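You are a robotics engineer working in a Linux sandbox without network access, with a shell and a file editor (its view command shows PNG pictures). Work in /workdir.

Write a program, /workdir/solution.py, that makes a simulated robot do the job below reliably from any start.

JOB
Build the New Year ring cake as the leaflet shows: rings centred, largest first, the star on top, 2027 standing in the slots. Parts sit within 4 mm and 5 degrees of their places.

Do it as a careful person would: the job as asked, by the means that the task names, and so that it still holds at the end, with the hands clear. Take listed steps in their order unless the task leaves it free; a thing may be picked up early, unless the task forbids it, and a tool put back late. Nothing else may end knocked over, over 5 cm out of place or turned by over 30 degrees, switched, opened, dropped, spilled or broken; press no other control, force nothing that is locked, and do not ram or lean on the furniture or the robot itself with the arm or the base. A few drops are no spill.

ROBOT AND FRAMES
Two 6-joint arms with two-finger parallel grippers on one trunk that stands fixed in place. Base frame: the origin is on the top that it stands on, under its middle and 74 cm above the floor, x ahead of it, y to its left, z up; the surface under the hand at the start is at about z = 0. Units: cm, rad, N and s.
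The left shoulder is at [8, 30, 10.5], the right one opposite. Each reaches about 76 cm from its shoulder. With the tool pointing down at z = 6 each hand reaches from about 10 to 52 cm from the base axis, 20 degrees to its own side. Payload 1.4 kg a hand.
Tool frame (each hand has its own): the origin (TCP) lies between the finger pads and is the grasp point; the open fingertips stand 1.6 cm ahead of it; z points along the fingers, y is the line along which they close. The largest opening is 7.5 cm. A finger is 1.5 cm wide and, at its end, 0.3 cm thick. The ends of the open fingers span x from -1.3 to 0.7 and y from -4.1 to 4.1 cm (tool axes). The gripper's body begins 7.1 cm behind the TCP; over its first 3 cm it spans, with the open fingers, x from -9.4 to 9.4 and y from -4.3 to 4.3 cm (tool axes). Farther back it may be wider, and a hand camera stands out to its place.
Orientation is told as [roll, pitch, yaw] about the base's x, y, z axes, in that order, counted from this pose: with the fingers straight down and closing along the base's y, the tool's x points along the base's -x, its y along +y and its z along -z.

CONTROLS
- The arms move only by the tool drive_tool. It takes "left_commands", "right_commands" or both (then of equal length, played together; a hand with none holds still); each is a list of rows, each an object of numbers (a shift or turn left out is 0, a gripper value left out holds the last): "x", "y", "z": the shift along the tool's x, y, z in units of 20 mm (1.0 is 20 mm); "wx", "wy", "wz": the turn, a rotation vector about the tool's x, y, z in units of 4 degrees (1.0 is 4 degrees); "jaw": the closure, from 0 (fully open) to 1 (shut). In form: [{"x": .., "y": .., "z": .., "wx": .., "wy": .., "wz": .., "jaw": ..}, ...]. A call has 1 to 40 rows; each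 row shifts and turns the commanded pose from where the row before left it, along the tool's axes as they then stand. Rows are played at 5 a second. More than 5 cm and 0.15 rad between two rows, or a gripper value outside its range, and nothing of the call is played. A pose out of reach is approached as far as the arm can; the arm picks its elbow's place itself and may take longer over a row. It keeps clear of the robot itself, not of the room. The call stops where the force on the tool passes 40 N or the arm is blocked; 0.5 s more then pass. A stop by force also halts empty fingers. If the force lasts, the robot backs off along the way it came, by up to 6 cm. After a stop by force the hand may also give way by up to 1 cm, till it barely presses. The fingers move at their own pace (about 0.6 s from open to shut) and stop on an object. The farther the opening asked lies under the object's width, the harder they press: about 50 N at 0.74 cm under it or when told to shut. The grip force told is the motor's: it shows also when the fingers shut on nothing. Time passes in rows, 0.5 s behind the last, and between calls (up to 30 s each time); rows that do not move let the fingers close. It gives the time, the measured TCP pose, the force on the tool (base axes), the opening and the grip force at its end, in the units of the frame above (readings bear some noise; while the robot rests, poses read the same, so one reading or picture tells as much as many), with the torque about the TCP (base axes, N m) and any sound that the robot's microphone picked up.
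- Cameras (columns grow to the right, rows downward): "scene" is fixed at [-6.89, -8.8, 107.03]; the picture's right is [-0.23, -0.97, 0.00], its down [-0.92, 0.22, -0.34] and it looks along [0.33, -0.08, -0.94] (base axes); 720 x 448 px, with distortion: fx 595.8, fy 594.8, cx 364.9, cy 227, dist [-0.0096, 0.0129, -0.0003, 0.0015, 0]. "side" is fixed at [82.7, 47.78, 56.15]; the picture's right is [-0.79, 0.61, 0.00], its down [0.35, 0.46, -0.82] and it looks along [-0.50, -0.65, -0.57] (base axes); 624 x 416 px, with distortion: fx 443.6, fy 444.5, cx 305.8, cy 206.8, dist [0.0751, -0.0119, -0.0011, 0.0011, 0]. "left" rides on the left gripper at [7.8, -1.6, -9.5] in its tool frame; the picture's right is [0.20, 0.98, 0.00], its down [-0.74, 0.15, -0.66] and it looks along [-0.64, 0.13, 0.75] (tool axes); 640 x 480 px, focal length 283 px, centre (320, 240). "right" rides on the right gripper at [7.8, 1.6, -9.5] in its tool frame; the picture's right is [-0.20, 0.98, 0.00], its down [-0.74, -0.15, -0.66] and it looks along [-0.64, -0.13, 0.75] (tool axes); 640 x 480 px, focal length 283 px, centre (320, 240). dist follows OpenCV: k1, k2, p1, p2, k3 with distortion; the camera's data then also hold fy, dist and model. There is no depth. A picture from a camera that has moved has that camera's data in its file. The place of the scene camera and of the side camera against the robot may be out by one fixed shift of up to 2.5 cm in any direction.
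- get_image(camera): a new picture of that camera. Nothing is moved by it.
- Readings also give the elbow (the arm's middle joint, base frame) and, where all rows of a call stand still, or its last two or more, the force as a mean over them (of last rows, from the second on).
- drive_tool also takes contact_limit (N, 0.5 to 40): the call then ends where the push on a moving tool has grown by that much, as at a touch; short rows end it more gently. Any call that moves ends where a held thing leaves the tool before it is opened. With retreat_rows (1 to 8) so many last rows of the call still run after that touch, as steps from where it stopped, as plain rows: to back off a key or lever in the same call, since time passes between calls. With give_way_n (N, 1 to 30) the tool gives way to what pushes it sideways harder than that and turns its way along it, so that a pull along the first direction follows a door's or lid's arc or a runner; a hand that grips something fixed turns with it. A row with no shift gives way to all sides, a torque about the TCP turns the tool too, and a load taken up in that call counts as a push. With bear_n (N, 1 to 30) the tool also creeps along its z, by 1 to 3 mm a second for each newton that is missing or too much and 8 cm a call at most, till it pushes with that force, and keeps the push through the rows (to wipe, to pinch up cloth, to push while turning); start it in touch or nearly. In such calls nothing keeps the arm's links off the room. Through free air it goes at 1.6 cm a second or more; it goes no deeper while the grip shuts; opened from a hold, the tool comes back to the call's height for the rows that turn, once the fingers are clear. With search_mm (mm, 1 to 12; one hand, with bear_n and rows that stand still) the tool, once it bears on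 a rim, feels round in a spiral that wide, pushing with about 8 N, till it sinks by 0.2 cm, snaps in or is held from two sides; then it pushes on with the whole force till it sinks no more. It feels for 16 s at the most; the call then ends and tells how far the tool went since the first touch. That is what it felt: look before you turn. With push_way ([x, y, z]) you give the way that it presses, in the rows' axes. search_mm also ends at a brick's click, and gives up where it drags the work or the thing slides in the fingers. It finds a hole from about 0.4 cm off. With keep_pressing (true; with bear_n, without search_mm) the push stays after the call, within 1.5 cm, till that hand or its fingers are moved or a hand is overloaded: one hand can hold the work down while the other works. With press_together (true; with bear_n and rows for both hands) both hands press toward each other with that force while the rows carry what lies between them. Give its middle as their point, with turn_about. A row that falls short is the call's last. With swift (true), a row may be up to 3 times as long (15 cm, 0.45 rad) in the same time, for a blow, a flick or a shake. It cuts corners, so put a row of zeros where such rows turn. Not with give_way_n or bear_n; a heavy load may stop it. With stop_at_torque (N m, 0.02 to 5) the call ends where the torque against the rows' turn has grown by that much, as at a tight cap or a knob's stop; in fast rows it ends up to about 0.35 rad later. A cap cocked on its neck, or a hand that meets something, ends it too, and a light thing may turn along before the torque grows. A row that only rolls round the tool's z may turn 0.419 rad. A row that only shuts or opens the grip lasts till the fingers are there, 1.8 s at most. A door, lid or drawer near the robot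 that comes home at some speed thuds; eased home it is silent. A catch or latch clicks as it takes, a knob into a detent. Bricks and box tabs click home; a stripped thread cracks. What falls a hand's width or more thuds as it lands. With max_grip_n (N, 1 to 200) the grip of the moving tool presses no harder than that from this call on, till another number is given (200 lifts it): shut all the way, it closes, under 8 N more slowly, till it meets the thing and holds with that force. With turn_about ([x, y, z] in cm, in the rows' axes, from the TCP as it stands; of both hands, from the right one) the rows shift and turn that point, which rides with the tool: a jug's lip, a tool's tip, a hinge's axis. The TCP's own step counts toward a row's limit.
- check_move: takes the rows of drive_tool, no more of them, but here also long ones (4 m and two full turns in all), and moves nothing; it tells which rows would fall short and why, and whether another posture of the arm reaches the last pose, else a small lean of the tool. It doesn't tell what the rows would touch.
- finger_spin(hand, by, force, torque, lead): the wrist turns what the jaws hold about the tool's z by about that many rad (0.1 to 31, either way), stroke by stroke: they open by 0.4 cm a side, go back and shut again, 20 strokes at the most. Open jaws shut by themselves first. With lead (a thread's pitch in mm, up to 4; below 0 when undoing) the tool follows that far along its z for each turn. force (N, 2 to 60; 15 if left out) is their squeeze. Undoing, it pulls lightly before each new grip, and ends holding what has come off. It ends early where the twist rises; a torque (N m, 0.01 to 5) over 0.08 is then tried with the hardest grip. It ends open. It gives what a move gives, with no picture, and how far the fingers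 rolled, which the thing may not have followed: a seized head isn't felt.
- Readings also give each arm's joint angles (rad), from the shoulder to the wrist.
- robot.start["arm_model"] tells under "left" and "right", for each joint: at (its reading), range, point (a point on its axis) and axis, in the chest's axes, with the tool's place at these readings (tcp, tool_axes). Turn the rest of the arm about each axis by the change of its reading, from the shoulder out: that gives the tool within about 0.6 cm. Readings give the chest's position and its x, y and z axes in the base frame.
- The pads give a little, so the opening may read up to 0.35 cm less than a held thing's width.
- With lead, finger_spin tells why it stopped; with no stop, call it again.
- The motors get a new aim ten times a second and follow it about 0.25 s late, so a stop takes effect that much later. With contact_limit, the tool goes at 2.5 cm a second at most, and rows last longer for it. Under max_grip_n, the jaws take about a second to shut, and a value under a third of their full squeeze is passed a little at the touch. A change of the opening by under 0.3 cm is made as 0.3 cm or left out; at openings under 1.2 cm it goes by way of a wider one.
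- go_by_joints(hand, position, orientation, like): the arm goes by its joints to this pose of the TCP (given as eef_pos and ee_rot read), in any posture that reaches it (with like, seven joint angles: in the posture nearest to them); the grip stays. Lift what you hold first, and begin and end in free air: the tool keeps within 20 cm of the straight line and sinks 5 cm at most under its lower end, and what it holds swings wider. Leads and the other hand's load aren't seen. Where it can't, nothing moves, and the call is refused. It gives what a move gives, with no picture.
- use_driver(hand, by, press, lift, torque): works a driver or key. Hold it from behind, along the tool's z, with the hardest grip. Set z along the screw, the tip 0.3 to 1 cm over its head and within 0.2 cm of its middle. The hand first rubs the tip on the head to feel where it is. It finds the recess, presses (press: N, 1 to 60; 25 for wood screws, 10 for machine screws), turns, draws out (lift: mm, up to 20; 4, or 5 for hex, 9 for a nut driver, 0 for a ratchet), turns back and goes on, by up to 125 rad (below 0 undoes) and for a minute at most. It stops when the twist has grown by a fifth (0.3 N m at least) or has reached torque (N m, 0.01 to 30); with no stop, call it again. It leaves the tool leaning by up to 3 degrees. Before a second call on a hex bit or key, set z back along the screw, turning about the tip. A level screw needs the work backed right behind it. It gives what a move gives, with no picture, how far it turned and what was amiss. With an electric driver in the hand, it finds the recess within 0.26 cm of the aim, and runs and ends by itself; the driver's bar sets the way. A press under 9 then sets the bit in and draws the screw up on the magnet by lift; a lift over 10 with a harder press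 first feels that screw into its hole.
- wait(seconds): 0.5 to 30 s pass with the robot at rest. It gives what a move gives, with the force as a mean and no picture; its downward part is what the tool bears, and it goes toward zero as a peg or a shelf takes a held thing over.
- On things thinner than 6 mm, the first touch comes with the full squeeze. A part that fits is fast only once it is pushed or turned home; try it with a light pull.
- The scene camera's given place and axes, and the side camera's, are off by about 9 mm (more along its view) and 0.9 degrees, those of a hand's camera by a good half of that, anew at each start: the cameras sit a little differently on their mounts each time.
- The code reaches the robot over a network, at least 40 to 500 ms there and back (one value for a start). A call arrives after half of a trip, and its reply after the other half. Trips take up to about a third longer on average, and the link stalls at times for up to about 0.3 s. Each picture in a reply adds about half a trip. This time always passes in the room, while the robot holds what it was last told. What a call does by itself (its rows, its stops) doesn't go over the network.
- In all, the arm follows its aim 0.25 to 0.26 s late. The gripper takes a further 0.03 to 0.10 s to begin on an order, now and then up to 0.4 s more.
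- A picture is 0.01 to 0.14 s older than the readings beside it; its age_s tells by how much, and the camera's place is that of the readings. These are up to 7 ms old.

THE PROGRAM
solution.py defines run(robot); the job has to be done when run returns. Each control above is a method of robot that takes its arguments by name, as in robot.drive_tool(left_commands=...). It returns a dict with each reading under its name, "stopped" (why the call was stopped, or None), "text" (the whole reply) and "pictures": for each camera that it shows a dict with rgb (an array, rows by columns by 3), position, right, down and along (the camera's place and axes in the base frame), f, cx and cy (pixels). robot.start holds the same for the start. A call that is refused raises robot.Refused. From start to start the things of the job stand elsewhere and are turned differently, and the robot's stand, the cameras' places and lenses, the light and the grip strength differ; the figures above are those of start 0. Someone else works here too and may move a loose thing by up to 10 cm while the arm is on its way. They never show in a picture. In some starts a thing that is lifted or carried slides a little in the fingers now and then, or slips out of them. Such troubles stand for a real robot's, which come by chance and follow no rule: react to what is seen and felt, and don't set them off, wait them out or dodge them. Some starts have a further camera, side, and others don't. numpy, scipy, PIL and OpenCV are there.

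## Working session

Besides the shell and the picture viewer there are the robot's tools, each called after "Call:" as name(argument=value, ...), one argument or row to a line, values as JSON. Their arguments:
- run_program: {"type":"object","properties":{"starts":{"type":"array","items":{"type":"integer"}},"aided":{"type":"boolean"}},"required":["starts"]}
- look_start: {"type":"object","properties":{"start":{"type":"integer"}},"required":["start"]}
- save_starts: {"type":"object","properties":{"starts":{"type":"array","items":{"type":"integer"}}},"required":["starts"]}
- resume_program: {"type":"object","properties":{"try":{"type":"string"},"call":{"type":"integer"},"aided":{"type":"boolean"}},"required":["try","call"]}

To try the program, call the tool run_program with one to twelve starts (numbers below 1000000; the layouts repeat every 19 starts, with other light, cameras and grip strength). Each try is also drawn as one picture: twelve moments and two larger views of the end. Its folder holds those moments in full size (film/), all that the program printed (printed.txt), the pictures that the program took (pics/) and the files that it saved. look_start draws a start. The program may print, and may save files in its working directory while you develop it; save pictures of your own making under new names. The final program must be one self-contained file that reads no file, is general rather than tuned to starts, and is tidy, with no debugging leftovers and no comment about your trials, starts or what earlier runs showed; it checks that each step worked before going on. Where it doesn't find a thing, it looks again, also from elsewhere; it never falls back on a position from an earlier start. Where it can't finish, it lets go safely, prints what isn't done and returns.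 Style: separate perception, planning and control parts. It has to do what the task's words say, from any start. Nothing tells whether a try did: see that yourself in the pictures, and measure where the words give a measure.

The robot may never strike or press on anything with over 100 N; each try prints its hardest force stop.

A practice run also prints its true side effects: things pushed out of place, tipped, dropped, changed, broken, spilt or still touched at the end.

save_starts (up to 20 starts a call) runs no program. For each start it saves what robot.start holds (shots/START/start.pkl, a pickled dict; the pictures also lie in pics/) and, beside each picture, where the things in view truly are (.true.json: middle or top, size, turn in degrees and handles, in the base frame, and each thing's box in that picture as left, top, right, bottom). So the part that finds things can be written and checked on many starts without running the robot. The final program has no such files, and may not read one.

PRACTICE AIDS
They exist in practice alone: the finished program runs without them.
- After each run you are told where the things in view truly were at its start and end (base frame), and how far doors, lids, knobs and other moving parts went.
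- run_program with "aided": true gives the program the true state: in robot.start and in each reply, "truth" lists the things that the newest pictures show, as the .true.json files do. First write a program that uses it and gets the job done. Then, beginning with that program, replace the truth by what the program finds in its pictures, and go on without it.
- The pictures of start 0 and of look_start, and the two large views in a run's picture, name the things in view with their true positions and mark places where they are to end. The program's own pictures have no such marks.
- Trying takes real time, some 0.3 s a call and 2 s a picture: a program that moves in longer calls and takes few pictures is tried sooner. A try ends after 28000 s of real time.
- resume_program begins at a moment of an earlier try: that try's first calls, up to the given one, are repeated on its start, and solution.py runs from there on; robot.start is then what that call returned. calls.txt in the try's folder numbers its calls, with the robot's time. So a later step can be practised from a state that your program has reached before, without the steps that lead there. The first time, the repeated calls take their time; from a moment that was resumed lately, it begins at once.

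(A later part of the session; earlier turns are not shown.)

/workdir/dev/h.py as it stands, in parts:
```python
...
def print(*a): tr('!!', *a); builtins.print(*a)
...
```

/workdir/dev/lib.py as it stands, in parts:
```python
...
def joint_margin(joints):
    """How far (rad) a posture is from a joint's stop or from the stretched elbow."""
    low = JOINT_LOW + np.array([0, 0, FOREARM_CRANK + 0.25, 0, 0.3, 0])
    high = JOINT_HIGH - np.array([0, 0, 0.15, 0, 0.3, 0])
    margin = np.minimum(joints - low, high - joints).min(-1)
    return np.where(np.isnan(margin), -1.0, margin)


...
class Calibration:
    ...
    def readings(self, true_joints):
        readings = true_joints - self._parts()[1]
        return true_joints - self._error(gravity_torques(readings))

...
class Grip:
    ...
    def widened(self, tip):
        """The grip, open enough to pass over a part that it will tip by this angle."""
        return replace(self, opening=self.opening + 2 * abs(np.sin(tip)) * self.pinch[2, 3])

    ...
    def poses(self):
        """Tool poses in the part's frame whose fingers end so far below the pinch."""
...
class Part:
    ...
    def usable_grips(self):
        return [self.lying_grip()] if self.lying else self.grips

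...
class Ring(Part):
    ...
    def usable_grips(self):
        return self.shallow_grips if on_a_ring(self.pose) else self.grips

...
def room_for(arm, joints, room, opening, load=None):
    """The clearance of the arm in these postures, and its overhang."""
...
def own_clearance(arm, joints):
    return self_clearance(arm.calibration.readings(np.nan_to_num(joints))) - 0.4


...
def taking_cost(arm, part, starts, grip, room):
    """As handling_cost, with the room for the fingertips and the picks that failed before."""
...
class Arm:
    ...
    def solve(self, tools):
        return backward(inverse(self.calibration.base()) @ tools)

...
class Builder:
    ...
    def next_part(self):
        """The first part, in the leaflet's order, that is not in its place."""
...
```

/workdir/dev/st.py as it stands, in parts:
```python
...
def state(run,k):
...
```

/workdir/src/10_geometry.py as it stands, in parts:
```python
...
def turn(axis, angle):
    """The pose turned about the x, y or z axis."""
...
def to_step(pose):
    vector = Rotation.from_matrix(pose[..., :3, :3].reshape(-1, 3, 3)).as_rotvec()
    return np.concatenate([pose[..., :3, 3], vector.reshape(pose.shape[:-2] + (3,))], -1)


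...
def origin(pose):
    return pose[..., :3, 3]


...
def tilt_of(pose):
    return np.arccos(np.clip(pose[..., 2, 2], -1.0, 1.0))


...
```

```bash
cd /workdir && cat src/70_* src/75_*
```

```text
# ======================================================================================
# Control: one arm
# ======================================================================================


class Trouble(Exception):
    """A step did not go as it should."""


class Defeat(Exception):
    """The job cannot be finished."""


def steps_along(path):
    """The tool's steps from one posture to the next, along its own axes."""
    poses = forward(path)
    return to_step(inverse(poses[:-1]) @ poses[1:])


def jaw_for(opening):
    return float(np.clip(1 - opening / FULL_OPENING, 0, 1))


class Arm:
    """Moves one arm to true tool poses, leading each joint by what its friction takes."""

    FRICTION = np.array([0.005, 0.005, 0.011, 0.010, 0.010, 0.008])
    LOAD_FRICTION = np.array([0.0, 0.25, 0.0, 0.0, 0.0, 0.0])
    PRESLIDE = np.array([0.0032, 0.001, 0.0005, 0.0015, 0.003, 0.0015])

    def __init__(self, robot, side):
        self.robot = robot
        self.side = side
        self.foot = shift(*robot.start["arm_model"][side]["point"][0][:2])
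        self.calibration = Calibration(self.foot, nominal_mount(side))
        self.friction = self.FRICTION
        self.handicap = 0.0
        self.views = []
        self.parked = np.array([2.15 if side == "left" else -2.15, 0.2, 1.3, 1.4, np.pi / 2, 0.0])
        self.holding = False
        self.note(robot.start)
        self.aim = self.readings

    def note(self, reply):
        pose = shift(*reply[f"{self.side}_eef_pos"])
        pose[:3, :3] = Rotation.from_euler("xyz", reply[f"{self.side}_ee_rot"]).as_matrix()
        self.readings = backward(inverse(self.foot) @ pose @ FINGERS_DOWN)
        if np.isnan(self.readings).any():
            self.readings = np.delete(reply[f"{self.side}_joint angles"], 2)
        self.time = reply["time"]
        self.opening = reply[f"{self.side}_gripper_width"]
        self.grip_force = reply[f"{self.side}_grip_force"]
        if "left the tool" in (reply["stopped"] or ""):
            self.holding = False

    @property
    def tool(self):
        return self.calibration.tool(self.readings)

    @property
    def joints(self):
        return self.calibration.true_joints(self.readings)

    def solve(self, tools):
        return backward(inverse(self.calibration.base()) @ tools)

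    def anchor(self, readings):
        """Gives the arm an absolute aim, from which later rows count."""
        pose = self.foot @ forward(readings) @ FINGERS_DOWN
        angles = Rotation.from_matrix(pose[:3, :3]).as_euler("xyz")
        self.note(self.robot.go_by_joints(hand=self.side, position=origin(pose).tolist(),
                                          orientation=angles.tolist()))
        self.aim = readings

    def play(self, rows, **options):
        for first in range(0, len(rows), 40):
            reply = self.robot.drive_tool(**{f"{self.side}_commands": rows[first:first + 40]},
                                          **options)
            self.note(reply)
            if reply["stopped"]:
                self.aim = self.readings
                raise Trouble(f"the {self.side} arm was stopped: {reply['stopped']}")

    def load_factor(self, readings):
        return 1 + self.LOAD_FRICTION * np.abs(gravity_torques(readings))

    def follow(self, path, opening=None):
        """Runs through true joint angles, one row for each."""
        if np.isnan(path).any():
            raise Trouble(f"the {self.side} arm cannot reach")
        wanted = self.calibration.readings(np.asarray(path))
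        steps = np.diff([self.readings, *wanted], axis=0)
        lead, aims = self.aim - self.readings, [self.aim]
        for readings, step, band in zip(wanted, steps, self.friction * self.load_factor(wanted)):
            stuck = np.abs(readings - self.readings) < 0.025
            full = np.sign(step) * np.maximum(band, stuck * np.sign(step) * lead)
            lead = full + (lead - full) * np.exp(-np.abs(step) / self.PRESLIDE)
            aims.append(np.clip(readings + lead, JOINT_LOW, JOINT_HIGH))
        counts = 1 + (extent(steps_along(aims)) / 4.4).astype(int)
        moves = steps_along(np.vstack([aims[0]] + [np.linspace(a, b, count + 1)[1:] for a, b, count
                                                   in zip(aims, aims[1:], counts)]))
        moves /= np.repeat([2.0, np.radians(4)], 3)
        rows = [dict(zip(("x", "y", "z", "wx", "wy", "wz"), move.tolist())) for move in moves]
        if opening is not None:
            rows[0]["jaw"] = jaw_for(opening)
        self.play(rows)
        self.aim = aims[-1]
        return steps[-3:].sum(0)

    def travel(self, corners, opening=None, speed=3.0, learn=True):
        """Goes through postures on straight lines in joint space, easing in and out."""
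        corners = np.array([self.joints, *corners])
        if joint_margin(corners[1:]).min() < -0.2:
            raise Trouble(f"the {self.side} arm cannot reach")
        dense = np.vstack([np.linspace(a, b, 20, endpoint=False)
                           for a, b in zip(corners, corners[1:])] + [corners[-1:]])
        way = np.r_[0, np.cumsum(extent(steps_along(dense)))]
        count = int(np.ceil(way[-1] / speed)) + 3
        pace = np.minimum(1, np.minimum((np.arange(count) + 1) / 2,
                                        0.14 * (count - np.arange(count)) ** 1.5))
        marks = np.cumsum(pace) / pace.sum() * way[-1]
        path = np.stack([np.interp(marks, way, column) for column in dense.T], -1)
        last = self.follow(path, opening)
        if learn:
            met = np.sign(last) * (self.aim - self.readings) / self.load_factor(self.readings)
            met = np.clip(met, 0.4 * self.FRICTION, 2.0 * self.FRICTION)
            self.friction = self.friction + 0.15 * (met - self.friction) * (np.abs(last) > 0.015)

    def line(self, tool, opening=None, speed=1.5, learn=True):
        """Goes straight to a tool pose."""
        corners = self.solve(between(self.tool, tool, np.linspace(0, 1, 5)[1:]))
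        self.travel(corners, opening, speed, learn)

    def settle(self, tool, tolerance=0.08, tries=4):
        """Works the joints to where the tool is within tolerance (cm) of the pose."""
        for _ in range(tries):
            error = to_step(inverse(tool) @ self.tool)
            if length(error[:3]) < tolerance and length(error[3:]) < 0.015:
                break
            now, goal = self.joints, self.solve(tool)
            goal = np.where(np.abs(goal - now) > 0.0008, goal, now)
            self.follow([(now + goal) / 2, goal])

    def lower(self, tool, step=0.35):
        """Lets the tool down to a pose step by step, or till something bears it."""
        while (left := self.tool[2, 3] - tool[2, 3]) > 0.1:
            wanted = min(step, left)
            self.follow(self.solve(lifted(tool, left - wanted * np.array([0.5, 1.0]))))
            if left - (self.tool[2, 3] - tool[2, 3]) < 0.4 * wanted:
                break

    def go(self, joints, room, opening=FULL_OPENING):
        """Goes round all that is in the way, with an empty hand."""
        route = plan_route(self, joints, room, max(opening, self.opening))
        self.travel(route, opening, speed=3.7)
        if np.abs(self.aim - self.readings).max() > 0.035:
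            try:
                self.anchor(self.calibration.readings(joints))
            except self.robot.Refused:
                self.anchor(self.readings)

    def grip(self, opening, force):
        self.holding = True
        self.play([{"jaw": jaw_for(opening)}], max_grip_n=force)

    def release(self, opening):
        self.holding = False
        self.play([{"jaw": jaw_for(opening)}], max_grip_n=200.0)

    def picture(self):
        return self.robot.get_image(camera=self.side)["pictures"][self.side]

    def look(self):
        view = View(self.picture(), self.calibration.camera(self.readings))
        view.hide_hand(self.tool, self.opening)
        return view

    def wake(self):
        self.anchor(raised(self, self.joints, 16.0))
        self.travel([raised(self, self.joints, 24.0), self.parked], FULL_OPENING, speed=3.7)

    def calibrate(self, table):
        """Looks at the board from many postures, and learns from that where the hand is.
        An arm that does not see enough of it is left out of the work."""
        room, shots = table.room(), []
        for count in (9, 14):
            for posture in plan_calibration(self, table.board, room, count)[len(shots):]:
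                self.go(posture, room)
                shots.append((self.readings, self.picture()))
            calibration = fit_calibration(self.foot, self.side, shots, self.opening, table.board)
            if calibration is not None:
                self.calibration = calibration
                return
        self.handicap = np.inf


# ======================================================================================
# Control: moving one part
# ======================================================================================


class Handling:
    """One transfer of a part, in which the hand's camera checks each step.

    start and goal are where this camera has the part and its seat, so its own error cancels.
    A part that is seated already and can slide is only pushed into place.
    """

    slides = True

    def __init__(self, table, part, plan):
        self.table, self.part, self.plan = table, part, plan
        self.arm, self.grip = plan.arm, plan.grip
        self.start, self.goal = part.pose, plan.goal
        self.room = table.room(part)
        self.held = Held(part, plan.grip, plan.grasp, plan.grasp)
        self.error = np.eye(4)
        self.lifted = self.board_seen = False
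        self.crowded = isinstance(part, Ring) and on_a_ring(part.pose)
        way = origin(self.goal) - origin(self.start)
        self.seated = (self.slides and length(way) < NUDGE and abs(way[2]) < 0.5
                       and tilt_of(self.start) < 0.1)

    @property
    def pick(self):
        return self.start @ self.plan.stance @ self.plan.grasp

    @property
    def held_pose(self):
        return self.arm.tool @ inverse(self.held.grasp)

    def run(self):
        self.approach()
        try:
            self.descend()
            self.take()
            self.move()
        except Trouble:
            if self.lifted and self.gripping():
                self.set_aside()
            raise
        finally:
            self.let_go()
        self.sight(0.5)
        if self.table.over_board(self.goal) and not self.board_seen:
            self.table.in_doubt = True

    def board_error(self, view, pose):
        """What takes the board to where the view has it, with the part at this pose on it."""
        table = self.table
        hiding = (dict(table.toppings()) | {self.part: pose}).items()
        if table.over_board(pose):
            if (error := board_error(view, table.board, table.stack(), hiding)) is not None:
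                self.error, self.board_seen = error, True
        return self.error

    def refined(self, view, pose):
        return pose

    def sight(self, doubt):
        """Measures the part where it rests."""
        part, view = self.part, self.arm.look()
        among = view.among(self.table.others(part))
        fit = measure_resting(among, part, self.start, doubt)
        if not fit.sound:
            fit = measure_resting(among, part, self.start, 2 * doubt, 0.05)
        part.lost = not fit.sound
        if part.lost:
            raise Trouble(f"{part.name} is not where it was")
        step = to_step(inverse(self.start) @ fit.pose)
        error = self.board_error(view, fit.pose)
        part.pose = self.refined(view.moved(inverse(error)),
                                 straightened(inverse(error) @ fit.pose))
        self.start = straightened(error @ part.pose)
        part.lost = length(step[:3]) > 2.5 or length(step[3:]) > 0.25
        if part.lost:
            raise Trouble(f"{part.name} has moved")

    def approach(self):
        arm, part, opening = self.arm, self.part, self.grip.opening
        stand = standing_back(arm, lifted(self.pick, part.lift), self.room, opening)
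        arm.go(arm.solve(stand), self.table.room(), opening)
        self.sight(1.5)
        arm.line(lifted(self.pick, part.lift))
        arm.settle(lifted(self.pick, part.lift), 0.15)
        self.sight(0.4)

    def descend(self):
        arm = self.arm
        arm.line(lifted(self.pick, 0.35), learn=False)
        arm.settle(lifted(self.pick, 0.35), 0.12, 2)
        arm.lower(self.pick)
        if arm.tool[2, 3] > self.pick[2, 3] + 0.25:
            arm.lower(self.pick)
        if arm.tool[2, 3] > self.pick[2, 3] + 0.55:
            raise Trouble(f"the fingers did not get down beside {self.part.name}")
        if self.crowded:
            arm.settle(self.pick)

    def take(self):
        """Closes the fingers; where the hold is shallow, once more from lower down."""
        for last_try in (False, True):
            self.close()
            reached = inverse(self.start @ self.plan.stance) @ self.arm.tool
            self.held = Held(self.part, self.grip, self.plan.grasp, reached)
            self.track()
            rise = self.held.values[2]
            if last_try or rise > -0.3 or self.crowded:
                return
            self.arm.release(self.grip.opening)
            self.arm.lower(lifted(self.arm.tool, max(rise, -0.6)))

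    def pick_up(self):
        sunk = self.room.sunk(self.part.body(self.held_pose))
        self.arm.line(lifted(self.arm.tool, max(self.part.lift, sunk + 1.0)))

    def move(self):
        self.lifted = True
        if self.seated:
            self.track(self.plan.goal, may_jump=False)
            return self.align(self.plan.goal)
        if not self.table.over_board(self.start) and tilt_of(self.start) < 0.2:
            self.part.home = self.start
        self.pick_up()
        self.track()
        self.deliver(self.plan.goal)

    def track(self, seat=None, may_jump=True):
        """Measures the part in the fingers, and the seat that it is to go to."""
        if not self.gripping():
            self.part.lost = True
            raise Trouble(f"{self.part.name} is not in the fingers")
        view = self.arm.look()
        self.held.update(view.among(self.table.others(self.part)), self.arm.tool, may_jump)
        if seat is not None and self.table.over_board(seat):
            seen = self.find_seat(view, seat)
            self.goal = levelled(seen, seen[2, 3])

    def find_seat(self, view, seat):
        return self.board_error(view, self.held_pose) @ seat

    def carry(self, tool):
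        load = self.part.body(inverse(self.held.grasp))[::1 + len(self.part.spheres) // 16]
        joints = self.arm.solve(tool)
        if joint_margin(joints) < -0.2:
            raise Trouble(f"the {self.arm.side} arm cannot reach")
        self.error, self.board_seen = np.eye(4), False
        self.arm.travel(plan_route(self.arm, joints, self.room, self.grip.width, load), speed=2.5)

    def set_aside(self):
        """Puts the part down on a tray, to be taken anew."""
        stops = self.table.stops(self.part)
        cost = (handling_cost(self.arm, self.part, stops, self.grip, self.room,
                              self.held.grasp[None])[0]
                + 0.03 * length(origin(stops) - origin(self.held_pose)))
        if np.isfinite(cost).any():
            self.goal = stops[cost.argmin()]
            self.arm.line(lifted(self.arm.tool, 1.5))
            self.deliver(self.goal)

    def let_go(self):
        arm, part = self.arm, self.part
        if self.lifted:
            part.lost = not self.gripping()
            pose = self.held_pose
            if part.lost or tilt_of(self.goal) < 0.1:
                pose = levelled(pose, TRAY_TOP if part.lost else self.goal[2, 3])
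            self.start = part.pose = pose
        opening = min(max(self.grip.width + self.spare_opening, arm.opening), FULL_OPENING)
        arm.release(opening)
        above = lifted(arm.tool, part.lift)
        arm.line(above)
        arm.line(standing_back(arm, above, self.room, opening), speed=3.0)


class RingHandling(Handling):
    """Lays a ring down. A fingertip on the soft ring below would pull that out of shape and
    place, so the ring is let go from where the fingertips are still clear of it."""

    spare_opening = 1.0
    TIP_CLEARANCE = 0.4

    def refined(self, view, pose):
        """Measures a stacked ring again at its known height, and checks the one below."""
        table, height = self.table, self.table.stack_height(pose)
        if height is None:
            return pose
        ray = origin(pose) - view.eye
        guess = levelled(shift(*ray * (height - pose[2, 3]) / ray[2]) @ pose, height)
        fit = measure_stacked(view, self.part, guess, 0.2)
        self.part.pose = fit.pose if fit.sound else guess
        for below in [ring for ring in table.stack() if ring.pose[2, 3] < height - 0.7][-1:]:
            fit = measure_stacked(view.among([self.part]), below, below.pose, 0.5)
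            if fit.share < 0.4 or length(origin(fit.pose) - origin(below.pose)) > 0.22:
                table.in_doubt = True
        return self.part.pose

    def close(self):
        """Presses briefly, so that the pads bed in, and then holds lightly."""
        arm, ring = self.arm, self.part
        least = 0.76 * self.grip.width
        arm.grip(0.0, ring.squeeze)
        if arm.opening > least:
            arm.play([{}], max_grip_n=2.5)
        if arm.opening < least:
            ring.pose = ring.pose @ turn("z", np.pi / len(ring.sides))
            raise Trouble(f"{ring.name} gives too much in the fingers")

    def gripping(self):
        return self.arm.holding and self.arm.opening > 0.55 * self.grip.width

    def pick_up(self):
        arm, ring, grasp = self.arm, self.part, self.held.flat_grasp
        if ring.swing:
            poses = ring.swung(arm.tool @ inverse(grasp), np.arange(1, 7) / 6, self.held.squash)
            arm.travel(arm.solve(poses @ grasp), speed=2.0)
        super().pick_up()

    def landing(self, shares):
        """The ring's poses as it is swung down, with its far side on the wall below."""
        ring, squash = self.part, self.held.squash
        beyond = ring.middle + 0.2 - ring.far_side(squash)
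        beyond *= bool(ring.swing and on_a_ring(self.goal))
        return ring.swung(self.goal @ shift(y=beyond), shares, squash)

    @property
    def hover(self):
        """The height above its seat at which the ring is let go."""
        return max(self.TIP_CLEARANCE - fingertip_height(self.held.flat_grasp, self.arm.opening),
                   0.1 if self.part.swing else 0.2)

    def deliver(self, seat):
        arm, held = self.arm, self.held
        self.carry(lifted(self.landing(1.0) @ held.grasp, 2.0))
        self.track(seat)
        if self.part.swing:
            shares = np.linspace(1, 0, 7)
            tools = self.landing(shares) @ between(held.flat_grasp, held.grasp, shares)
            heights = 0.1 + (1 - shares) * self.hover
            arm.travel(arm.solve(lifted(tools, heights)), speed=1.5)
            self.track(seat)
        self.align(seat)

    def align(self, seat):
        """Brings the ring over its place, barely lifted."""
        def tool(higher=0.0):
            return lifted(self.goal @ self.held.flat_grasp, self.hover + higher)

        arm = self.arm
        arm.line(tool(0.15), learn=False)
        for _ in range(4):
            arm.settle(tool(), 0.08, 3)
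            self.track(seat, may_jump=False)
            error = origin(tool()) - origin(arm.tool)
            if length(error[:2]) < 0.1 and abs(error[2]) < 0.15:
                break


class SolidHandling(Handling):
    """Stands a part in its seat, feeling about for that if need be, or sets it on a tray."""

    slides = False
    spare_opening = 1.5
    PROBES = [(0, 0), (0, 0), (0.16, 0), (-0.16, 0), (0, 0.22), (0, -0.22), (0.3, 0), (-0.3, 0)]

    def close(self):
        self.arm.grip(self.grip.width - 0.4, self.part.squeeze)

    def gripping(self):
        return self.arm.holding and self.arm.grip_force > 1.0

    def deliver(self, seat):
        def tool(height):
            return lifted(self.goal @ shift(*probe) @ self.held.grasp, height)

        arm, hover, probe, rim = self.arm, self.part.seat_depth + 0.35, (0, 0), -np.inf
        self.carry(tool(hover + 1.5))
        self.track(seat)
        for probe in self.PROBES:
            arm.line(tool(hover), learn=False)
            for _ in range(3):
                arm.settle(tool(hover), 0.05, 3)
                self.track(seat)
                if length((origin(tool(hover)) - origin(arm.tool))[:2]) < 0.07:
                    break
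            if not self.table.over_board(seat):
                return arm.lower(tool(-0.8), 0.25)
            arm.lower(tool(-0.25))
            self.track(may_jump=False)
            height = self.held_pose[2, 3] - self.goal[2, 3]
            if height < max(0.22, rim - 0.45):
                return
            if height > self.part.seat_depth + 0.15:
                self.held.sink(arm.tool, height - self.part.seat_depth + 0.15)
            rim = max(rim, self.held_pose[2, 3] - self.goal[2, 3])
        raise Trouble(f"{self.part.name} does not go into its seat")


class StarHandling(SolidHandling):
    """Puts the star's peg into the top ring, wherever that is, and then centres the two."""

    slides = True

    def find_seat(self, view, seat):
        top, error = self.table.rings[-1], self.board_error(view, self.held_pose)
        if not self.seated:
            fit = measure_resting(view, top, error @ top.pose, 0.2, 0.005)
            if fit.share > 0.5 and fit.count > 25:
                hole = origin(fit.pose) + (RING_HEIGHT - PEG_LENGTH) * UP
                return shift(*hole - origin(seat)) @ seat
        return error @ seat

    def deliver(self, seat):
        super().deliver(seat)
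        if self.table.over_board(seat):
            self.seated = True
            self.track(seat, may_jump=False)
            self.align(seat)

    def align(self, seat):
        """Eases the star off the top ring and draws that along by the peg."""
        arm, height = self.arm, self.arm.tool[2, 3] + 0.25
        for count in range(4):
            error = to_step(inverse(self.goal) @ self.held_pose)
            if not self.board_seen or length(error[:2]) < 0.15 and abs(error[5]) < 0.04:
                break
            tool = self.goal @ self.held.grasp
            if not count:
                arm.line(lifted(arm.tool, 0.25), learn=False)
            arm.settle(lifted(tool, height - tool[2, 3]), 0.05, 3)
            self.track(seat, may_jump=False)


def handling_for(part):
    return {Ring: RingHandling, Star: StarHandling, Figure: SolidHandling}[type(part)]
```

```bash
cd /workdir && cat src/80_* && cat dev/h.py dev/resume.sh dev/build.sh dev/st.py dev/sum.sh dev/tr.sh
```

```text
# ======================================================================================
# Control: looking for things
# ======================================================================================


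TIME_ALLOWED = 2480.0


class Scout:
    """Finds the board and the parts: roughly from afar, then exactly with a hand's camera."""

    LOOKOUT = np.array([0.0, -0.05, 1.5, 1.45, np.pi / 2, 0.0])

    def __init__(self, robot, arms, table):
        self.robot, self.arms, self.table = robot, arms, table
        self.first_overview = []
        self.corrections = {camera: np.eye(4) for camera in ("scene", "side")
                            if camera in robot.start["pictures"]}

    def mind_the_time(self):
        if max(arm.time for arm in self.arms) > TIME_ALLOWED:
            raise Defeat("the time is up")

    def park(self, but=None):
        for arm in self.arms:
            if arm is not but and length(arm.joints - arm.parked) > 0.3:
                arm.go(arm.parked, self.table.room())

    def overviews(self):
        """Views of the whole table: by the fixed cameras, then by the raised hands."""
        for camera, correction in self.corrections.items():
            self.park()
            picture = self.robot.get_image(camera=camera)["pictures"][camera]
            yield camera, fixed_view(picture, correction)
        for arm in self.arms:
            self.park(but=arm)
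            arm.go(self.LOOKOUT, self.table.room())
            yield arm.side, arm.look()

    def find_board(self):
        for camera, view in itertools.chain(self.overviews(), self.overviews()):
            if (seen := find_board(view)) is not None:
                return camera, view, seen
        raise Defeat("the board is nowhere to be seen")

    def survey(self):
        table = self.table
        camera, view, seen = self.find_board()
        table.board = levelled(seen, 0.0)
        view = view.moved(table.board @ inverse(seen))
        if camera in self.corrections:
            self.corrections[camera] = table.board @ inverse(seen)
        spots = spots_about(origin(table.board) + TRAY_TOP * UP, 60.0, 0.35)
        for ring in table.rings:
            scores = spot_ring(view, ring, spots)
            if scores.max() > 0.88:
                ring.pose = shift(*spots[scores > scores.max() - 0.02].mean(0))
                ring.lost = False
        table.map_ground()
        self.first_overview = [(camera, view)]
        distances = [length(origin(arm.foot) - origin(table.board)) for arm in self.arms]
        for arm, distance in zip(self.arms, distances):
            arm.handicap = min((distance - min(distances)) / 10, 2.0)

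    def take_stock(self):
        """While the board is bare: calibrates the arms, and finds the parts and their trays."""
        table = self.table
        for arm in sorted(self.arms, key=lambda arm: -arm.handicap):
            if not arm.calibration.sightings:
                self.park(but=arm)
                arm.calibrate(table)
        self.find_all()
        table.map_ground()
        for rings in table.batches():
            _, view = self.look_at(np.mean([origin(ring.pose) for ring in rings], 0), [], self.arms)
            yaw = measure_heading(view, rings, yaw_of(table.board) - np.pi / 2) if view else 0.0
            for ring in rings:
                ring.pose = upright(*origin(ring.pose), yaw)
        zero, seven = table.figures[YEAR.index("0")], table.figures[YEAR.index("7")]
        if zero.pose[:3, 0] @ seven.pose[:3, 0] < 0:
            zero.pose = zero.pose @ turn("z", np.pi)
        table.map_trays()

    def find_all(self):
        for part in self.table.parts:
            self.find(part, self.first_overview)
        self.first_overview = []

    def hints(self, part, views):
        """Places where the part may be, the likeliest first."""
        table = self.table
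        if part.pose is not None:
            yield origin(part.pose)
        spots = spots_about(WORKPLACE + TRAY_TOP * UP, REACH, 0.4)
        astray = np.maximum(outside(region_around(table.ground), spots), 0)
        spots, astray = spots[astray < 20], astray[astray < 20]
        for _, view in itertools.chain(views, self.overviews()):
            if isinstance(part, Ring):
                scores = spot_ring(view, part, spots)
            else:
                view = view.moved()
                for other in table.known():
                    hide_part(view, other, other.pose, 4)
                scores = spot_solids(view, spots)
            yield from peaks(spots, scores - 0.015 * astray, 1 if isinstance(part, Ring) else 3)

    def find(self, part, views):
        if not part.lost:
            return
        part.searches += 1
        for spot in self.hints(part, views):
            eyes, arms = [], self.arms
            while len(eyes) < 3:
                arm, view = self.look_at(spot, eyes, arms)
                if view is None:
                    break
                eyes, arms = [*eyes, view.eye], [arm]
                if len(eyes) > 1:
                    self.examine(spot, arm.views[-4:])
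                if not part.lost:
                    part.searches = 0
                    return
        raise (Trouble if part.searches < 2 else Defeat)(f"{part.name} is nowhere to be seen")

    def look_at(self, target, eyes, arms, front=None):
        """The arm that can look at the target best, and its view; None if it is out of reach."""
        self.mind_the_time()
        room = self.table.room()
        (cost, joints), arm = min(((plan_view(arm, target, eyes, room, front), arm)
                                   for arm in arms), key=lambda plan: plan[0][0])
        if not np.isfinite(cost):
            return arm, None
        self.park(but=arm)
        arm.go(joints, room)
        arm.views.append(arm.look())
        return arm, arm.views[-1]

    def examine(self, spot, views):
        """Takes note of all the lost parts that the views show near the spot."""
        table = self.table
        for view, part in itertools.product(views, table.known()):
            if not isinstance(part, Ring):
                hide_part(view, part, part.pose)
        kinds = {part.name: part for part in table.parts if part.lost}.values()
        views, taken = [view.among(table.known()) for view in views], []
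        for kind, pose in recognise(views, kinds, table.search_spots(spot, 11.0)):
            part = next((part for part in table.parts if part.lost and part.name == kind.name), None)
            if part and not any(part.clashes(pose, other) for other in taken):
                part.pose, part.lost = straightened(pose), False
                taken.append(part)
                table.in_doubt |= table.over_board(pose)

    def inspect(self):
        """Measures anew all that is on the board, from more sides while any is not seen well."""
        table, views, eyes = self.table, [], []
        parts, stack = table.on_board(), table.stack()
        middle, top = (origin(table.rings[level].goal(table.board))
                       for level in (len(stack) // 2, len(stack) * 4 // 5))
        slots = apply(table.board, (SLOT_AHEAD + 2, 0.0, 5.0)), UP - table.board[:3, 0]
        poses = {}
        for target, front in [slots if table.toppings() else (middle, None), (top, None)] * 2:
            if (view := self.look_at(target, eyes, self.arms, front)[1]) is None:
                continue
            eyes.append(view.eye)
            if (error := board_error(view, table.board, stack, table.toppings())) is not None:
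                views.append(view.moved(inverse(error)))
            if len(views) > 1:
                poses = {part: measure_in_views([view.among(table.others(part)) for view in views],
                                                part, 0.6) for part in parts}
                if all(pose is not None for pose in poses.values()):
                    break
        table.in_doubt = False
        if not views:
            return self.follow_board()
        for part, pose in poses.items():
            bears_load = any(poses.get(other) is not None and tilt_of(poses[other]) < 0.06
                             for other in table.covering(part, part.pose, 0.6))
            part.lost = pose is None and not bears_load
            part.pose = part.pose if pose is None else pose

    def follow_board(self):
        """Finds the board again, and takes it that what stood on it has gone along."""
        table = self.table
        seen = levelled(self.find_board()[2], 0.0)
        for part in table.on_board():
            part.pose = seen @ inverse(table.board) @ part.pose
        table.board = seen


# ======================================================================================
# Control: the job
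# ======================================================================================


class Builder:
    MOVES_PER_PART = 12
    TROUBLES = 25

    def __init__(self, robot):
        self.robot = robot
        self.arms = [Arm(robot, "right"), Arm(robot, "left")]
        self.table = Table([arm.foot for arm in self.arms])
        self.scout = Scout(robot, self.arms, self.table)
        self.figures = []
        self.inspected = False

    def build(self):
        for arm in self.arms:
            arm.wake()
        self.scout.survey()
        for _ in range(self.TROUBLES):
            try:
                while self.step():
                    self.scout.mind_the_time()
                return
            except (Trouble, self.robot.Refused) as trouble:
                print(f"Trouble: {trouble}")
        raise Defeat("too much has gone wrong")

    def step(self):
        """Does the next thing that the job needs; tells whether there was any."""
        table = self.table
        if table.in_doubt:
            self.scout.inspect()
            self.inspected = True
        elif not table.trays:
            self.scout.take_stock()
        elif len(table.known()) < len(table.parts):
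            self.scout.find_all()
        elif (part := self.next_part()) is not None:
            self.advance(part)
        else:
            table.in_doubt = not self.inspected
            return table.in_doubt
        return True

    def in_place(self, part):
        if part.lost:
            return False
        aside, up, turned_by = part.offset(self.table.board)
        settled = part.nudges > 1 or self.table.covering(part, part.pose, 0.6)
        return aside < (0.42 if settled else part.aim) and up < 0.4 and turned_by < 0.07

    def next_part(self):
        """The first part, in the leaflet's order, that is not in its place."""
        table = self.table
        for part in [*table.rings, table.star]:
            if not self.in_place(part):
                return part
        if not self.figures:
            for figure, slot in plan_figures(self.arms, table):
                figure.slot = slot
                self.figures.append(figure)
        return next((figure for figure in self.figures if not self.in_place(figure)), None)

    def advance(self, part):
        """Takes one step toward putting the part in its place."""
        table = self.table
        first = table.next_to_move(part)
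        plan = plan_move(self.arms, table, first, aside=first is not part)
        if not np.isfinite(plan.cost):
            raise Defeat(f"{first.name} is out of reach")
        self.scout.park(but=plan.arm)
        first.moves += 1
        if first.moves > self.MOVES_PER_PART:
            raise Defeat(f"{first.name} does not get to its place")
        first.nudges += length(origin(plan.goal) - origin(first.pose)) < NUDGE
        for arm in self.arms:
            arm.views.clear()
        self.inspected = False
        handling = handling_for(first)(table, first, plan)
        pick = handling.pick
        try:
            handling.run()
        except (Trouble, self.robot.Refused):
            first.failed_picks.append(pick)
            table.in_doubt |= table.over_board(first.pose) and bool(table.stack())
            raise

    def finish(self):
        """Lets go, takes the hands away and tells what is not done."""
        try:
            for arm in self.arms:
                if arm.holding:
                    arm.release(FULL_OPENING)
            self.scout.park()
        except (Trouble, self.robot.Refused) as trouble:
            print(f"The arms could not be parked: {trouble}")
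        left = [part.name for part in self.table.parts if not self.in_place(part)]
        print(f"Not in place: {', '.join(left)}." if left else "The cake is built.")


def run(robot):
    builder = Builder(robot)
    try:
        builder.build()
    except (Defeat, Trouble, robot.Refused) as defeat:
        print(f"Giving up: {defeat}")
    builder.finish()
# ---- dev harness: logging
import pickle, builtins, traceback, time as _time
np.set_printoptions(precision=2, suppress=True, linewidth=190)
_f = open('trace.txt', 'w')
TIME_ALLOWED = 2000.0
LOG = []; LAST = {}; TRUTH = {}; CUR = {}
def tr(*a): builtins.print('%4.0f' % LAST.get('time', 0), *a, file=_f, flush=True)
def print(*a): tr('!!', *a); builtins.print(*a)
def _key(t):
    return t['name'] + ('%.1f' % max(t['size']) if 'ring' in t['name'] else '')
def _merge(tt):
    twos = [t for t in tt if 'two' in t['name']]
    new = {_key(t): t for t in tt if 'two' not in t['name']}
    if 'two0' not in TRUTH:
        new.update({'two%d' % i: t for i, t in enumerate(twos)})
    else:
        ks = [k for k in ('two0', 'two1') if k in TRUTH]
        best = min(itertools.permutations(('two0', 'two1'), len(twos)), key=lambda p: sum(length(np.subtract(TRUTH[k]['centre'], t['centre'])) if k in TRUTH else 5 for k, t in zip(p, twos)))
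        new.update(dict(zip(best, twos)))
    for k, t in new.items():
        if k in TRUTH and k != CUR.get('key') and (length(np.subtract(TRUTH[k]['centre'], t['centre'])) > .25 or abs(TRUTH[k]['tilt'] - t['tilt']) > 4):
            tr('   ** MOVED', k, TRUTH[k]['centre'], TRUTH[k]['yaw'], '->', t['centre'], t['yaw'], 'tilt', t['tilt'])
        TRUTH[k] = t
def key_of(p):
    if isinstance(p, Ring): return 'almond ring%.1f' % (2 * p.radius)
    if isinstance(p, Star): return 'chocolate star topper'
    if p.digit != '2': return 'chocolate figure ' + {'0': 'zero', '7': 'seven'}[p.digit]
    at = CUR.get('at') if CUR.get('part') is p else None
    at = p.pose if at is None else at
    return min(('two0', 'two1'), key=lambda k: length(TRUTH[k]['centre'] - apply(at, p.centre)) if k in TRUTH and at is not None else 99)
def _pair(table): CUR['at'] = None
def true_board():
    B = TRUTH['slate cake board']; return upright(*B['centre'][:2], 0, np.radians(B['yaw'] + 90))
def true_of(p):
    return TRUTH.get(key_of(p)) if TRUTH else None
def err(p, pose):
    t = true_of(p)
    CUR['at'] = pose if CUR.get('part') is p else CUR.get('at'); t = true_of(p)
    if isinstance(p, Figure) and p.digit == '2' and TRUTH: t = min((TRUTH[k] for k in ('two0', 'two1') if k in TRUTH), key=lambda t: length(t['centre'] - apply(pose, p.centre)))
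    if not t: return ''
    c = apply(CUR['table'].board @ inverse(true_board()), t['centre'])
    mid = {Ring: .7, Star: 3.45, Figure: 2.9}[type(p)]
    return 'err %s T%d/%d' % (apply(pose, mid * UP) - c, np.degrees(tilt_of(pose)), t['tilt'])
def off(p):
    t = true_of(p)
    if not t: return ''
    g = p.goal(true_board()); return 'OFF %s z%.1f T%d Y%d' % ((t['centre'] - origin(g))[:2], t['foot_top_z'][0] - g[2, 3], t['tilt'], t['yaw'] - TRUTH['slate cake board']['yaw'])
_note = Arm.note
def note(self, reply):
    _note(self, reply); LAST.update(reply)
    if reply.get('truth'): _merge(reply['truth'])
Arm.note = note
_picture = Arm.picture
def picture(self):
    reply = self.robot.get_image(camera=self.side); pic = reply['pictures'][self.side]
    if reply.get('truth'): _merge(reply['truth'])
    p = CUR.get('part'); table = CUR['table']
    LOG.append(dict(tag=CUR.get('tag'), side=self.side, pic=dict(pic, rgb=cv2.imencode('.png', pic['rgb'], [cv2.IMWRITE_PNG_COMPRESSION, 1])[1]), q=self.readings, cam=self.calibration.camera(self.readings), tool=self.tool, opening=self.opening, truth=dict(TRUTH), time=LAST['time'],
                    part=table.parts.index(p) if p else None, poses=[q.pose for q in table.parts], board=table.board))
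    return pic
Arm.picture = picture
def wrap_method(cls, name, after=None, before=None):
    f = getattr(cls, name)
    def g(self, *a, **k):
        old = CUR.get('tag'); CUR['tag'] = name
        if before: before(self, *a, **k)
        try: r = f(self, *a, **k)
        finally: CUR['tag'] = old
        if after: after(self, r, *a, **k)
        return r
    setattr(cls, name, g)
_measure_resting = measure_resting
def measure_resting(view, part, guess, doubt, tilt=0.02):
    f = _measure_resting(view, part, guess, doubt, tilt)
    if CUR.get('tag') in ('examine', 'inspect'): CUR.setdefault('fits', []).append('%s %.2f/%d' % (part.name[-4:], f.share, f.count)); return f
    tr('    #%d rest %.1f  %.2f/%d' % (len(LOG) - 1, doubt, f.share, f.count), 'step', origin(f.pose) - origin(guess), err(part, f.pose), off(part) if CUR.get('done') else '')
    return f
measure_resting_dev = measure_resting
_update = Held.update
def update(self, view, tool, may_jump=True):
    before = self.values.copy(); s = _update(self, view, tool, may_jump); a = CUR['arm']
    LOG[-1].update(held=before, after=self.values.copy(), planned=self.planned, pinch=self.pinch)
    tr('    #%d held %.2f' % (len(LOG) - 1, s), '%.2f/%.0f' % (a.opening, LAST[a.side + '_grip_force']), self.values[:7], err(self.part, tool @ self.shape(self.values)), off(self.part) if length(origin(tool)[:2] - origin(CUR['h'].goal)[:2]) < 10 else '')
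    return s
Held.update = update
def _start(self):
    CUR['at'] = None; CUR.update(part=self.part, key=key_of(self.part) if TRUTH else None, arm=self.arm, h=self, done=False); g = self.plan.grasp
    tr(self.part.name, self.arm.side, 'cost %.1f width %.1f pitch %.1f' % (self.plan.cost, self.grip.width, np.arctan2(g[2, 0], -g[2, 2])), origin(self.part.pose), '->', origin(self.goal))
wrap_method(Handling, 'run', before=_start)
wrap_method(Handling, 'let_go', before=lambda self: CUR.update(done=True))
wrap_method(Handling, 'track')
wrap_method(Arm, 'lower', after=lambda self, r, tool, *a: tr('    lowered to %.2f' % (self.tool[2, 3] - tool[2, 3]), np.array(LAST[self.side + '_ft_force'])))
for _c in (Handling, StarHandling): wrap_method(_c, 'find_seat', after=lambda self, r, v, s: tr('        seat', r if r is None else origin(r) - origin(s), CUR.pop('b', '')))
wrap_method(Handling, 'sight', after=lambda self, r, d: tr('        judged', origin(self.part.pose) - origin(self.part.goal(self.table.board)), CUR.pop('b', '')) if CUR['done'] else 0)
_measure_board = measure_board
def measure_board(*a):
    f = _measure_board(*a); CUR['b'] = 'board %.2f/%d' % (f.share, f.count); return f
wrap_method(Arm, 'calibrate', after=lambda self, r, t: tr('calibrated', self.side, len(self.calibration.sightings), self.calibration.values[:2], np.degrees(self.calibration.values[2:8])))
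_evidence = evidence
def evidence(v, p, pose):
    r = _evidence(v, p, pose); CUR.setdefault('ev', []).extend(['%s:%s' % (p.name.replace(' cm ring', '').split()[-1], '/'.join('%d' % x for x in r))] * int(r.max() > 15)); return r
_recognise = recognise
def recognise(*a):
    r = _recognise(*a); fits = CUR.pop('fits', [])
    CUR['lost'] = [p for p in CUR['table'].parts if p.lost]; tr('    #%d recognise' % (len(LOG) - 1), *CUR.pop('ev', []))
    return r
wrap_method(Scout, 'examine', after=lambda *a: [tr('      found', p.name, origin(p.pose), 'Y%d' % np.degrees(yaw_of(p.pose)), err(p, p.pose)) for p in CUR['lost'] if not p.lost])
wrap_method(Scout, 'look_at', before=lambda self, t, b, *a: tr('look_at', t, len(b)))
_measure_heading = measure_heading
def measure_heading(v, rings, u):
    CUR['tag'] = 'examine'; y = _measure_heading(v, rings, u); CUR['tag'] = None; tr('heading %.1f' % np.degrees(y), (true_of(rings[0]) or {}).get('yaw'), *CUR.pop('fits', [])); return y
_fixed_view = fixed_view
def fixed_view(pic, c):
    v = _fixed_view(pic, c); LOG.append(dict(tag='scene', pic=dict(pic, rgb=cv2.imencode('.png', pic['rgb'])[1]), truth=dict(TRUTH), cam=v.pose)); return v
_init = Builder.__init__
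def init(self, robot): _init(self, robot); CUR['table'] = self.table; CUR['builder'] = self
Builder.__init__ = init
def _inspected(self, r):
    tr('   inspected #%d' % (len(LOG) - 1), *['%s:%s' % (p.name.replace(' cm ring', '').split()[-1], 'LOST' if p.lost else '%.2f' % p.offset(self.table.board)[0] + ('/' + err(p, p.pose)[4:] if TRUTH and 0 else '')) for p in self.table.parts if p.pose is not None and self.table.over_board(p.pose)])
wrap_method(Scout, 'inspect', after=_inspected, before=lambda self: CUR.update(key=None))
_measure_stacked = measure_stacked
def measure_stacked(view, ring, guess, doubt):
    f = _measure_stacked(view, ring, guess, doubt)
    if CUR.get('tag') != 'inspect': tr('        stacked', ring.name[4:8], '%.2f/%d' % (f.share, f.count), f.values[:2], err(ring, f.pose))
    return f
def _tip(self):
    tr('        tip %.2f' % (fingertip_height(self.arm.tool, self.arm.opening) - self.goal[2, 3]), 'hover %.2f' % self.hover)
wrap_method(RingHandling, 'align', after=lambda self, r, s: _tip(self))
class Proxy:
    def __init__(self, robot): self.__dict__.update(_r=robot, start=robot.start, Refused=robot.Refused, count=0)
    def __getattr__(self, name):
        def call(**k):
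            self.count += 1
            return getattr(self._r, name)(**k)
        return call
STATES = []; RESUME = None; RESUMES = []; FULL = None; DROP = {}
PART_KEYS = ('pose', 'home', 'lost', 'slot', 'moves', 'nudges', 'failed_picks')
def _checkpoint(self):
    t = self.table
    STATES.append(copy.deepcopy(dict(call=self.robot.count, time=LAST['time'], model=self.robot.start['arm_model'], cams=list(self.scout.corrections), corrections=self.scout.corrections,
        parts=[{k: v for k, v in vars(p).items() if k in PART_KEYS} for p in t.parts], table={k: getattr(t, k) for k in ('board', 'ground', 'trays', 'in_doubt')}, figures=[t.parts.index(f) for f in self.figures],
        arms=[dict({k: getattr(a, k) for k in ('aim', 'friction', 'handicap')}, cal=vars(a.calibration)) for a in self.arms], truth=TRUTH)))
    tr('-- state %d call %d' % (len(STATES) - 1, self.robot.count))
wrap_method(Builder, 'step', before=_checkpoint)
def _restore(self):
    s = RESUME; t = self.table
    for p, d in zip(t.parts, s['parts']): vars(p).update(d)
    vars(t).update(s['table']); self.figures = [t.parts[i] for i in s['figures']]; self.scout.corrections = s['corrections']; TRUTH.update(s['truth'])
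    for a, d in zip(self.arms, s['arms']): vars(a.calibration).update(d.pop('cal')); vars(a).update(d)
_run = run
def run(robot):
    global RESUME
    robot = Proxy(robot)
    if robot.start['time'] > 1: RESUME = min(RESUMES, key=lambda s: abs(s['time'] - robot.start['time']))
    DROP.update(eval(((RESUME['drop'] if RESUME else FULL) or '{}')))
    DROP.setdefault('seed', int(abs(sum(robot.start['left_eef_pos'])) * 1000))
    if RESUME:
        robot.count = RESUME['call']; robot.start = dict(robot.wait(seconds=.5), arm_model=RESUME['model'], pictures=dict.fromkeys(RESUME['cams']))
        Arm.wake = lambda self: None; Scout.survey = lambda self: _restore(CUR['builder'])
    _merge(robot.start.get('truth', [])); t0 = _time.process_time()
    try: _run(robot)
    except Exception: tr(traceback.format_exc()); builtins.print(traceback.format_exc()[-300:])
    finally:
        CUR['key'] = None; b = CUR['builder']
        if TRUTH:
            b.arms[0].note(robot.wait(seconds=.5))
            _pair(b.table)
            for p in b.table.parts: tr('END', p.name, off(p))
        tr('cpu %.0f' % (_time.process_time() - t0))
        pickle.dump(STATES, open('states.pkl', 'wb'))
        pickle.dump(dict(log=LOG, cal={a.side: (a.calibration.seen_mount, a.calibration.values) for a in b.arms}), open('log.pkl', 'wb'))
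#!/bin/bash
# resume.sh "RUN STATE [DROPDICT]" ...   (extra: env FULL=dropdict for unresumed runs)
cd /workdir; python3 - "$@" <<'PY'
import pickle,sys,base64,os
out=[]
for a in sys.argv[1:]:
    run,k,*drop=a.split(None,2)
    S=pickle.load(open(f'/workdir/runs/{run}/states.pkl','rb'));s=S[int(k)]
    for p,q in zip(s['parts'],S[1]['parts'] if len(S)>1 else s['parts']):
        if 'home' not in p and p['moves']: p['home']=q['pose']
    s['drop']=drop[0] if drop else None
    print(run,'call',s['call'],'time',s['time']);out.append(s)
open('/workdir/dev/_res.py','w').write('import base64\nRESUMES = pickle.loads(base64.b64decode(%r))\nFULL = %r\n'%(base64.b64encode(pickle.dumps(out)),os.environ.get('FULL')))
PY
dev/build.sh dev/h.py dev/_res.py dev/drop.py
#!/bin/bash
# build.sh [extra.py]
cd /workdir; cat src/[0-9]*.py > dev/lib.py; cat dev/lib.py $@ > solution.py; python3 -m py_compile solution.py
from v1 import *
import lib
def state(run,k):
    s=pickle.load(open(f'/workdir/runs/{run}/states.pkl','rb'))[k]
    class R: pass
    r=R();r.start=dict(pickle.load(open('/workdir/shots/0/start.pkl','rb')),arm_model=s['model'])
    b=Builder(r);t=b.table
    for p,d in zip(t.parts,s['parts']): vars(p).update(d)
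    vars(t).update(s['table']);b.figures=[t.parts[i] for i in s['figures']]
    for a,d in zip(b.arms,s['arms']): vars(a.calibration).update(d.pop('cal'));vars(a).update(d);a.readings=a.aim
    return b
#!/bin/bash
# sum.sh run-prefix : condensed traces
for d in /workdir/runs/$1*; do echo "== $(basename $d)"; grep -E '!!|MOVED|inspected|Error' $d/trace.txt | cut -c1-170
python3 - $d <<'PY'
import sys,re,numpy as np
L=open(sys.argv[1]+'/trace.txt').read().split('\n')
o=[]
for l in L:
    m=re.search(r'END .*OFF \[(.*)\] z(\S+) T(\d+) Y(\S+)',l)
    if m:
        d=np.hypot(*map(float,m[1].split()));y=(int(m[4])+90)%180-90
        o.append('%.0f'%(10*d)+('z'+m[2] if abs(float(m[2]))>.15 else '')+('T'+m[3] if int(m[3])>1 else '')+('Y%d'%y if 'ring' not in l and abs(y)>1 else ''))
print('END mm:',' '.join(o),'| moves',sum(' cost ' in l for l in L),'lowers',sum('lowered' in l for l in L),L[-2])
PY
done
#!/bin/bash
# tr.sh RUN FROM TO [pattern to leave out]
awk -v a=${2:-0} -v b=${3:-9999} '$1>=a && $1<=b' /workdir/runs/$1*/trace.txt | grep -vE "${4:-rest 0.6|-- state}" | tr -s ' ' | cut -c1-165
```

```bash
cd /workdir/dev && ./build.sh && cat > o3.py <<'E'
from st import *
b=state('047_start110',11);t=b.table;p=b.next_part();print(p.name,origin(p.pose),tilt_of(p.pose),to_step(p.pose))
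room=t.room(p)
for a in b.arms:
  for g in p.usable_grips():
    for tip in g.play:
        w=g.widened(tip);starts=p.pose@p.sides@turn('y',tip)
        tools=starts@w.poses[:,None]
        j=a.solve(tools);m=joint_margin(a.calibration.readings(j))
        cl,ov=room_for(a,j,room,w.opening);own=own_clearance(a,j)
        ok=m>.02
        if ok.any():
            s=np.where(ok,np.minimum(cl+.3,own),-99);k=np.unravel_index(s.argmax(),s.shape)
            print(a.side,g.width,tip,'tilt %.2f'%tilt_of(starts)[0],'n',ok.sum(),'best cl %.2f own %.2f ov %.1f'%(cl[k],own[k],ov[k]),'cost %.1f'%taking_cost(a,p,starts,w,room).min())
for q in t.figures: print(q.name,origin(q.pose),tilt_of(q.pose))
E
OMP_NUM_THREADS=1 python3 o3.py
```

```text
a figure 2 [ 15.7  -28.     0.99] 0.4034907306312132 [ 15.7  -28.     0.99  -0.    -0.4    0.06]
right 0.8 0.0 tilt 0.40 n 19 best cl -0.58 own -4.63 ov -8.3 cost inf
right 0.8 0.1 tilt 0.30 n 20 best cl 0.13 own -4.13 ov -10.1 cost inf
right 0.8 -0.1 tilt 0.50 n 14 best cl -1.37 own -4.88 ov -6.6 cost inf
right 0.8 0.2 tilt 0.20 n 21 best cl 0.39 own -3.44 ov -11.7 cost inf
right 0.8 -0.2 tilt 0.60 n 10 best cl -2.36 own -4.82 ov -3.9 cost inf
right 0.8 0.3 tilt 0.10 n 23 best cl 0.72 own -2.63 ov -12.3 cost inf
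right 0.8 -0.3 tilt 0.70 n 9 best cl -3.59 own -5.38 ov -3.4 cost inf
right 0.8 0.42 tilt 0.02 n 23 best cl 1.29 own -1.54 ov -12.6 cost inf
right 0.8 -0.42 tilt 0.82 n 10 best cl -2.06 own -6.12 ov -2.1 cost inf
right 3.15 0.0 tilt 0.40 n 10 best cl 1.24 own -3.30 ov -9.8 cost inf
left 0.8 0.0 tilt 0.40 n 3 best cl -6.74 own 20.46 ov -8.4 cost inf
left 0.8 0.1 tilt 0.30 n 3 best cl -6.11 own 20.16 ov -10.6 cost inf
left 0.8 -0.1 tilt 0.50 n 3 best cl -7.05 own 20.73 ov -6.4 cost inf
left 0.8 0.2 tilt 0.20 n 3 best cl -4.93 own 19.83 ov -12.3 cost inf
left 0.8 -0.2 tilt 0.60 n 4 best cl -6.72 own 20.98 ov -4.4 cost inf
left 0.8 0.3 tilt 0.10 n 3 best cl -3.77 own 19.47 ov -12.8 cost inf
left 0.8 -0.3 tilt 0.70 n 4 best cl -6.56 own 21.19 ov -2.5 cost inf
left 0.8 0.42 tilt 0.02 n 3 best cl -2.50 own 18.99 ov -13.5 cost inf
left 0.8 -0.42 tilt 0.82 n 4 best cl -6.75 own 21.38 ov -0.3 cost inf
a figure 2 [ 15.56 -22.08   0.63] 0.0
a figure 0 [ 25.95 -22.95   1.06] 0.0
a figure 2 [ 15.7  -28.     0.99] 0.4034907306312132
a figure 7 [ 15.28 -16.01   0.6 ] 0.0
```

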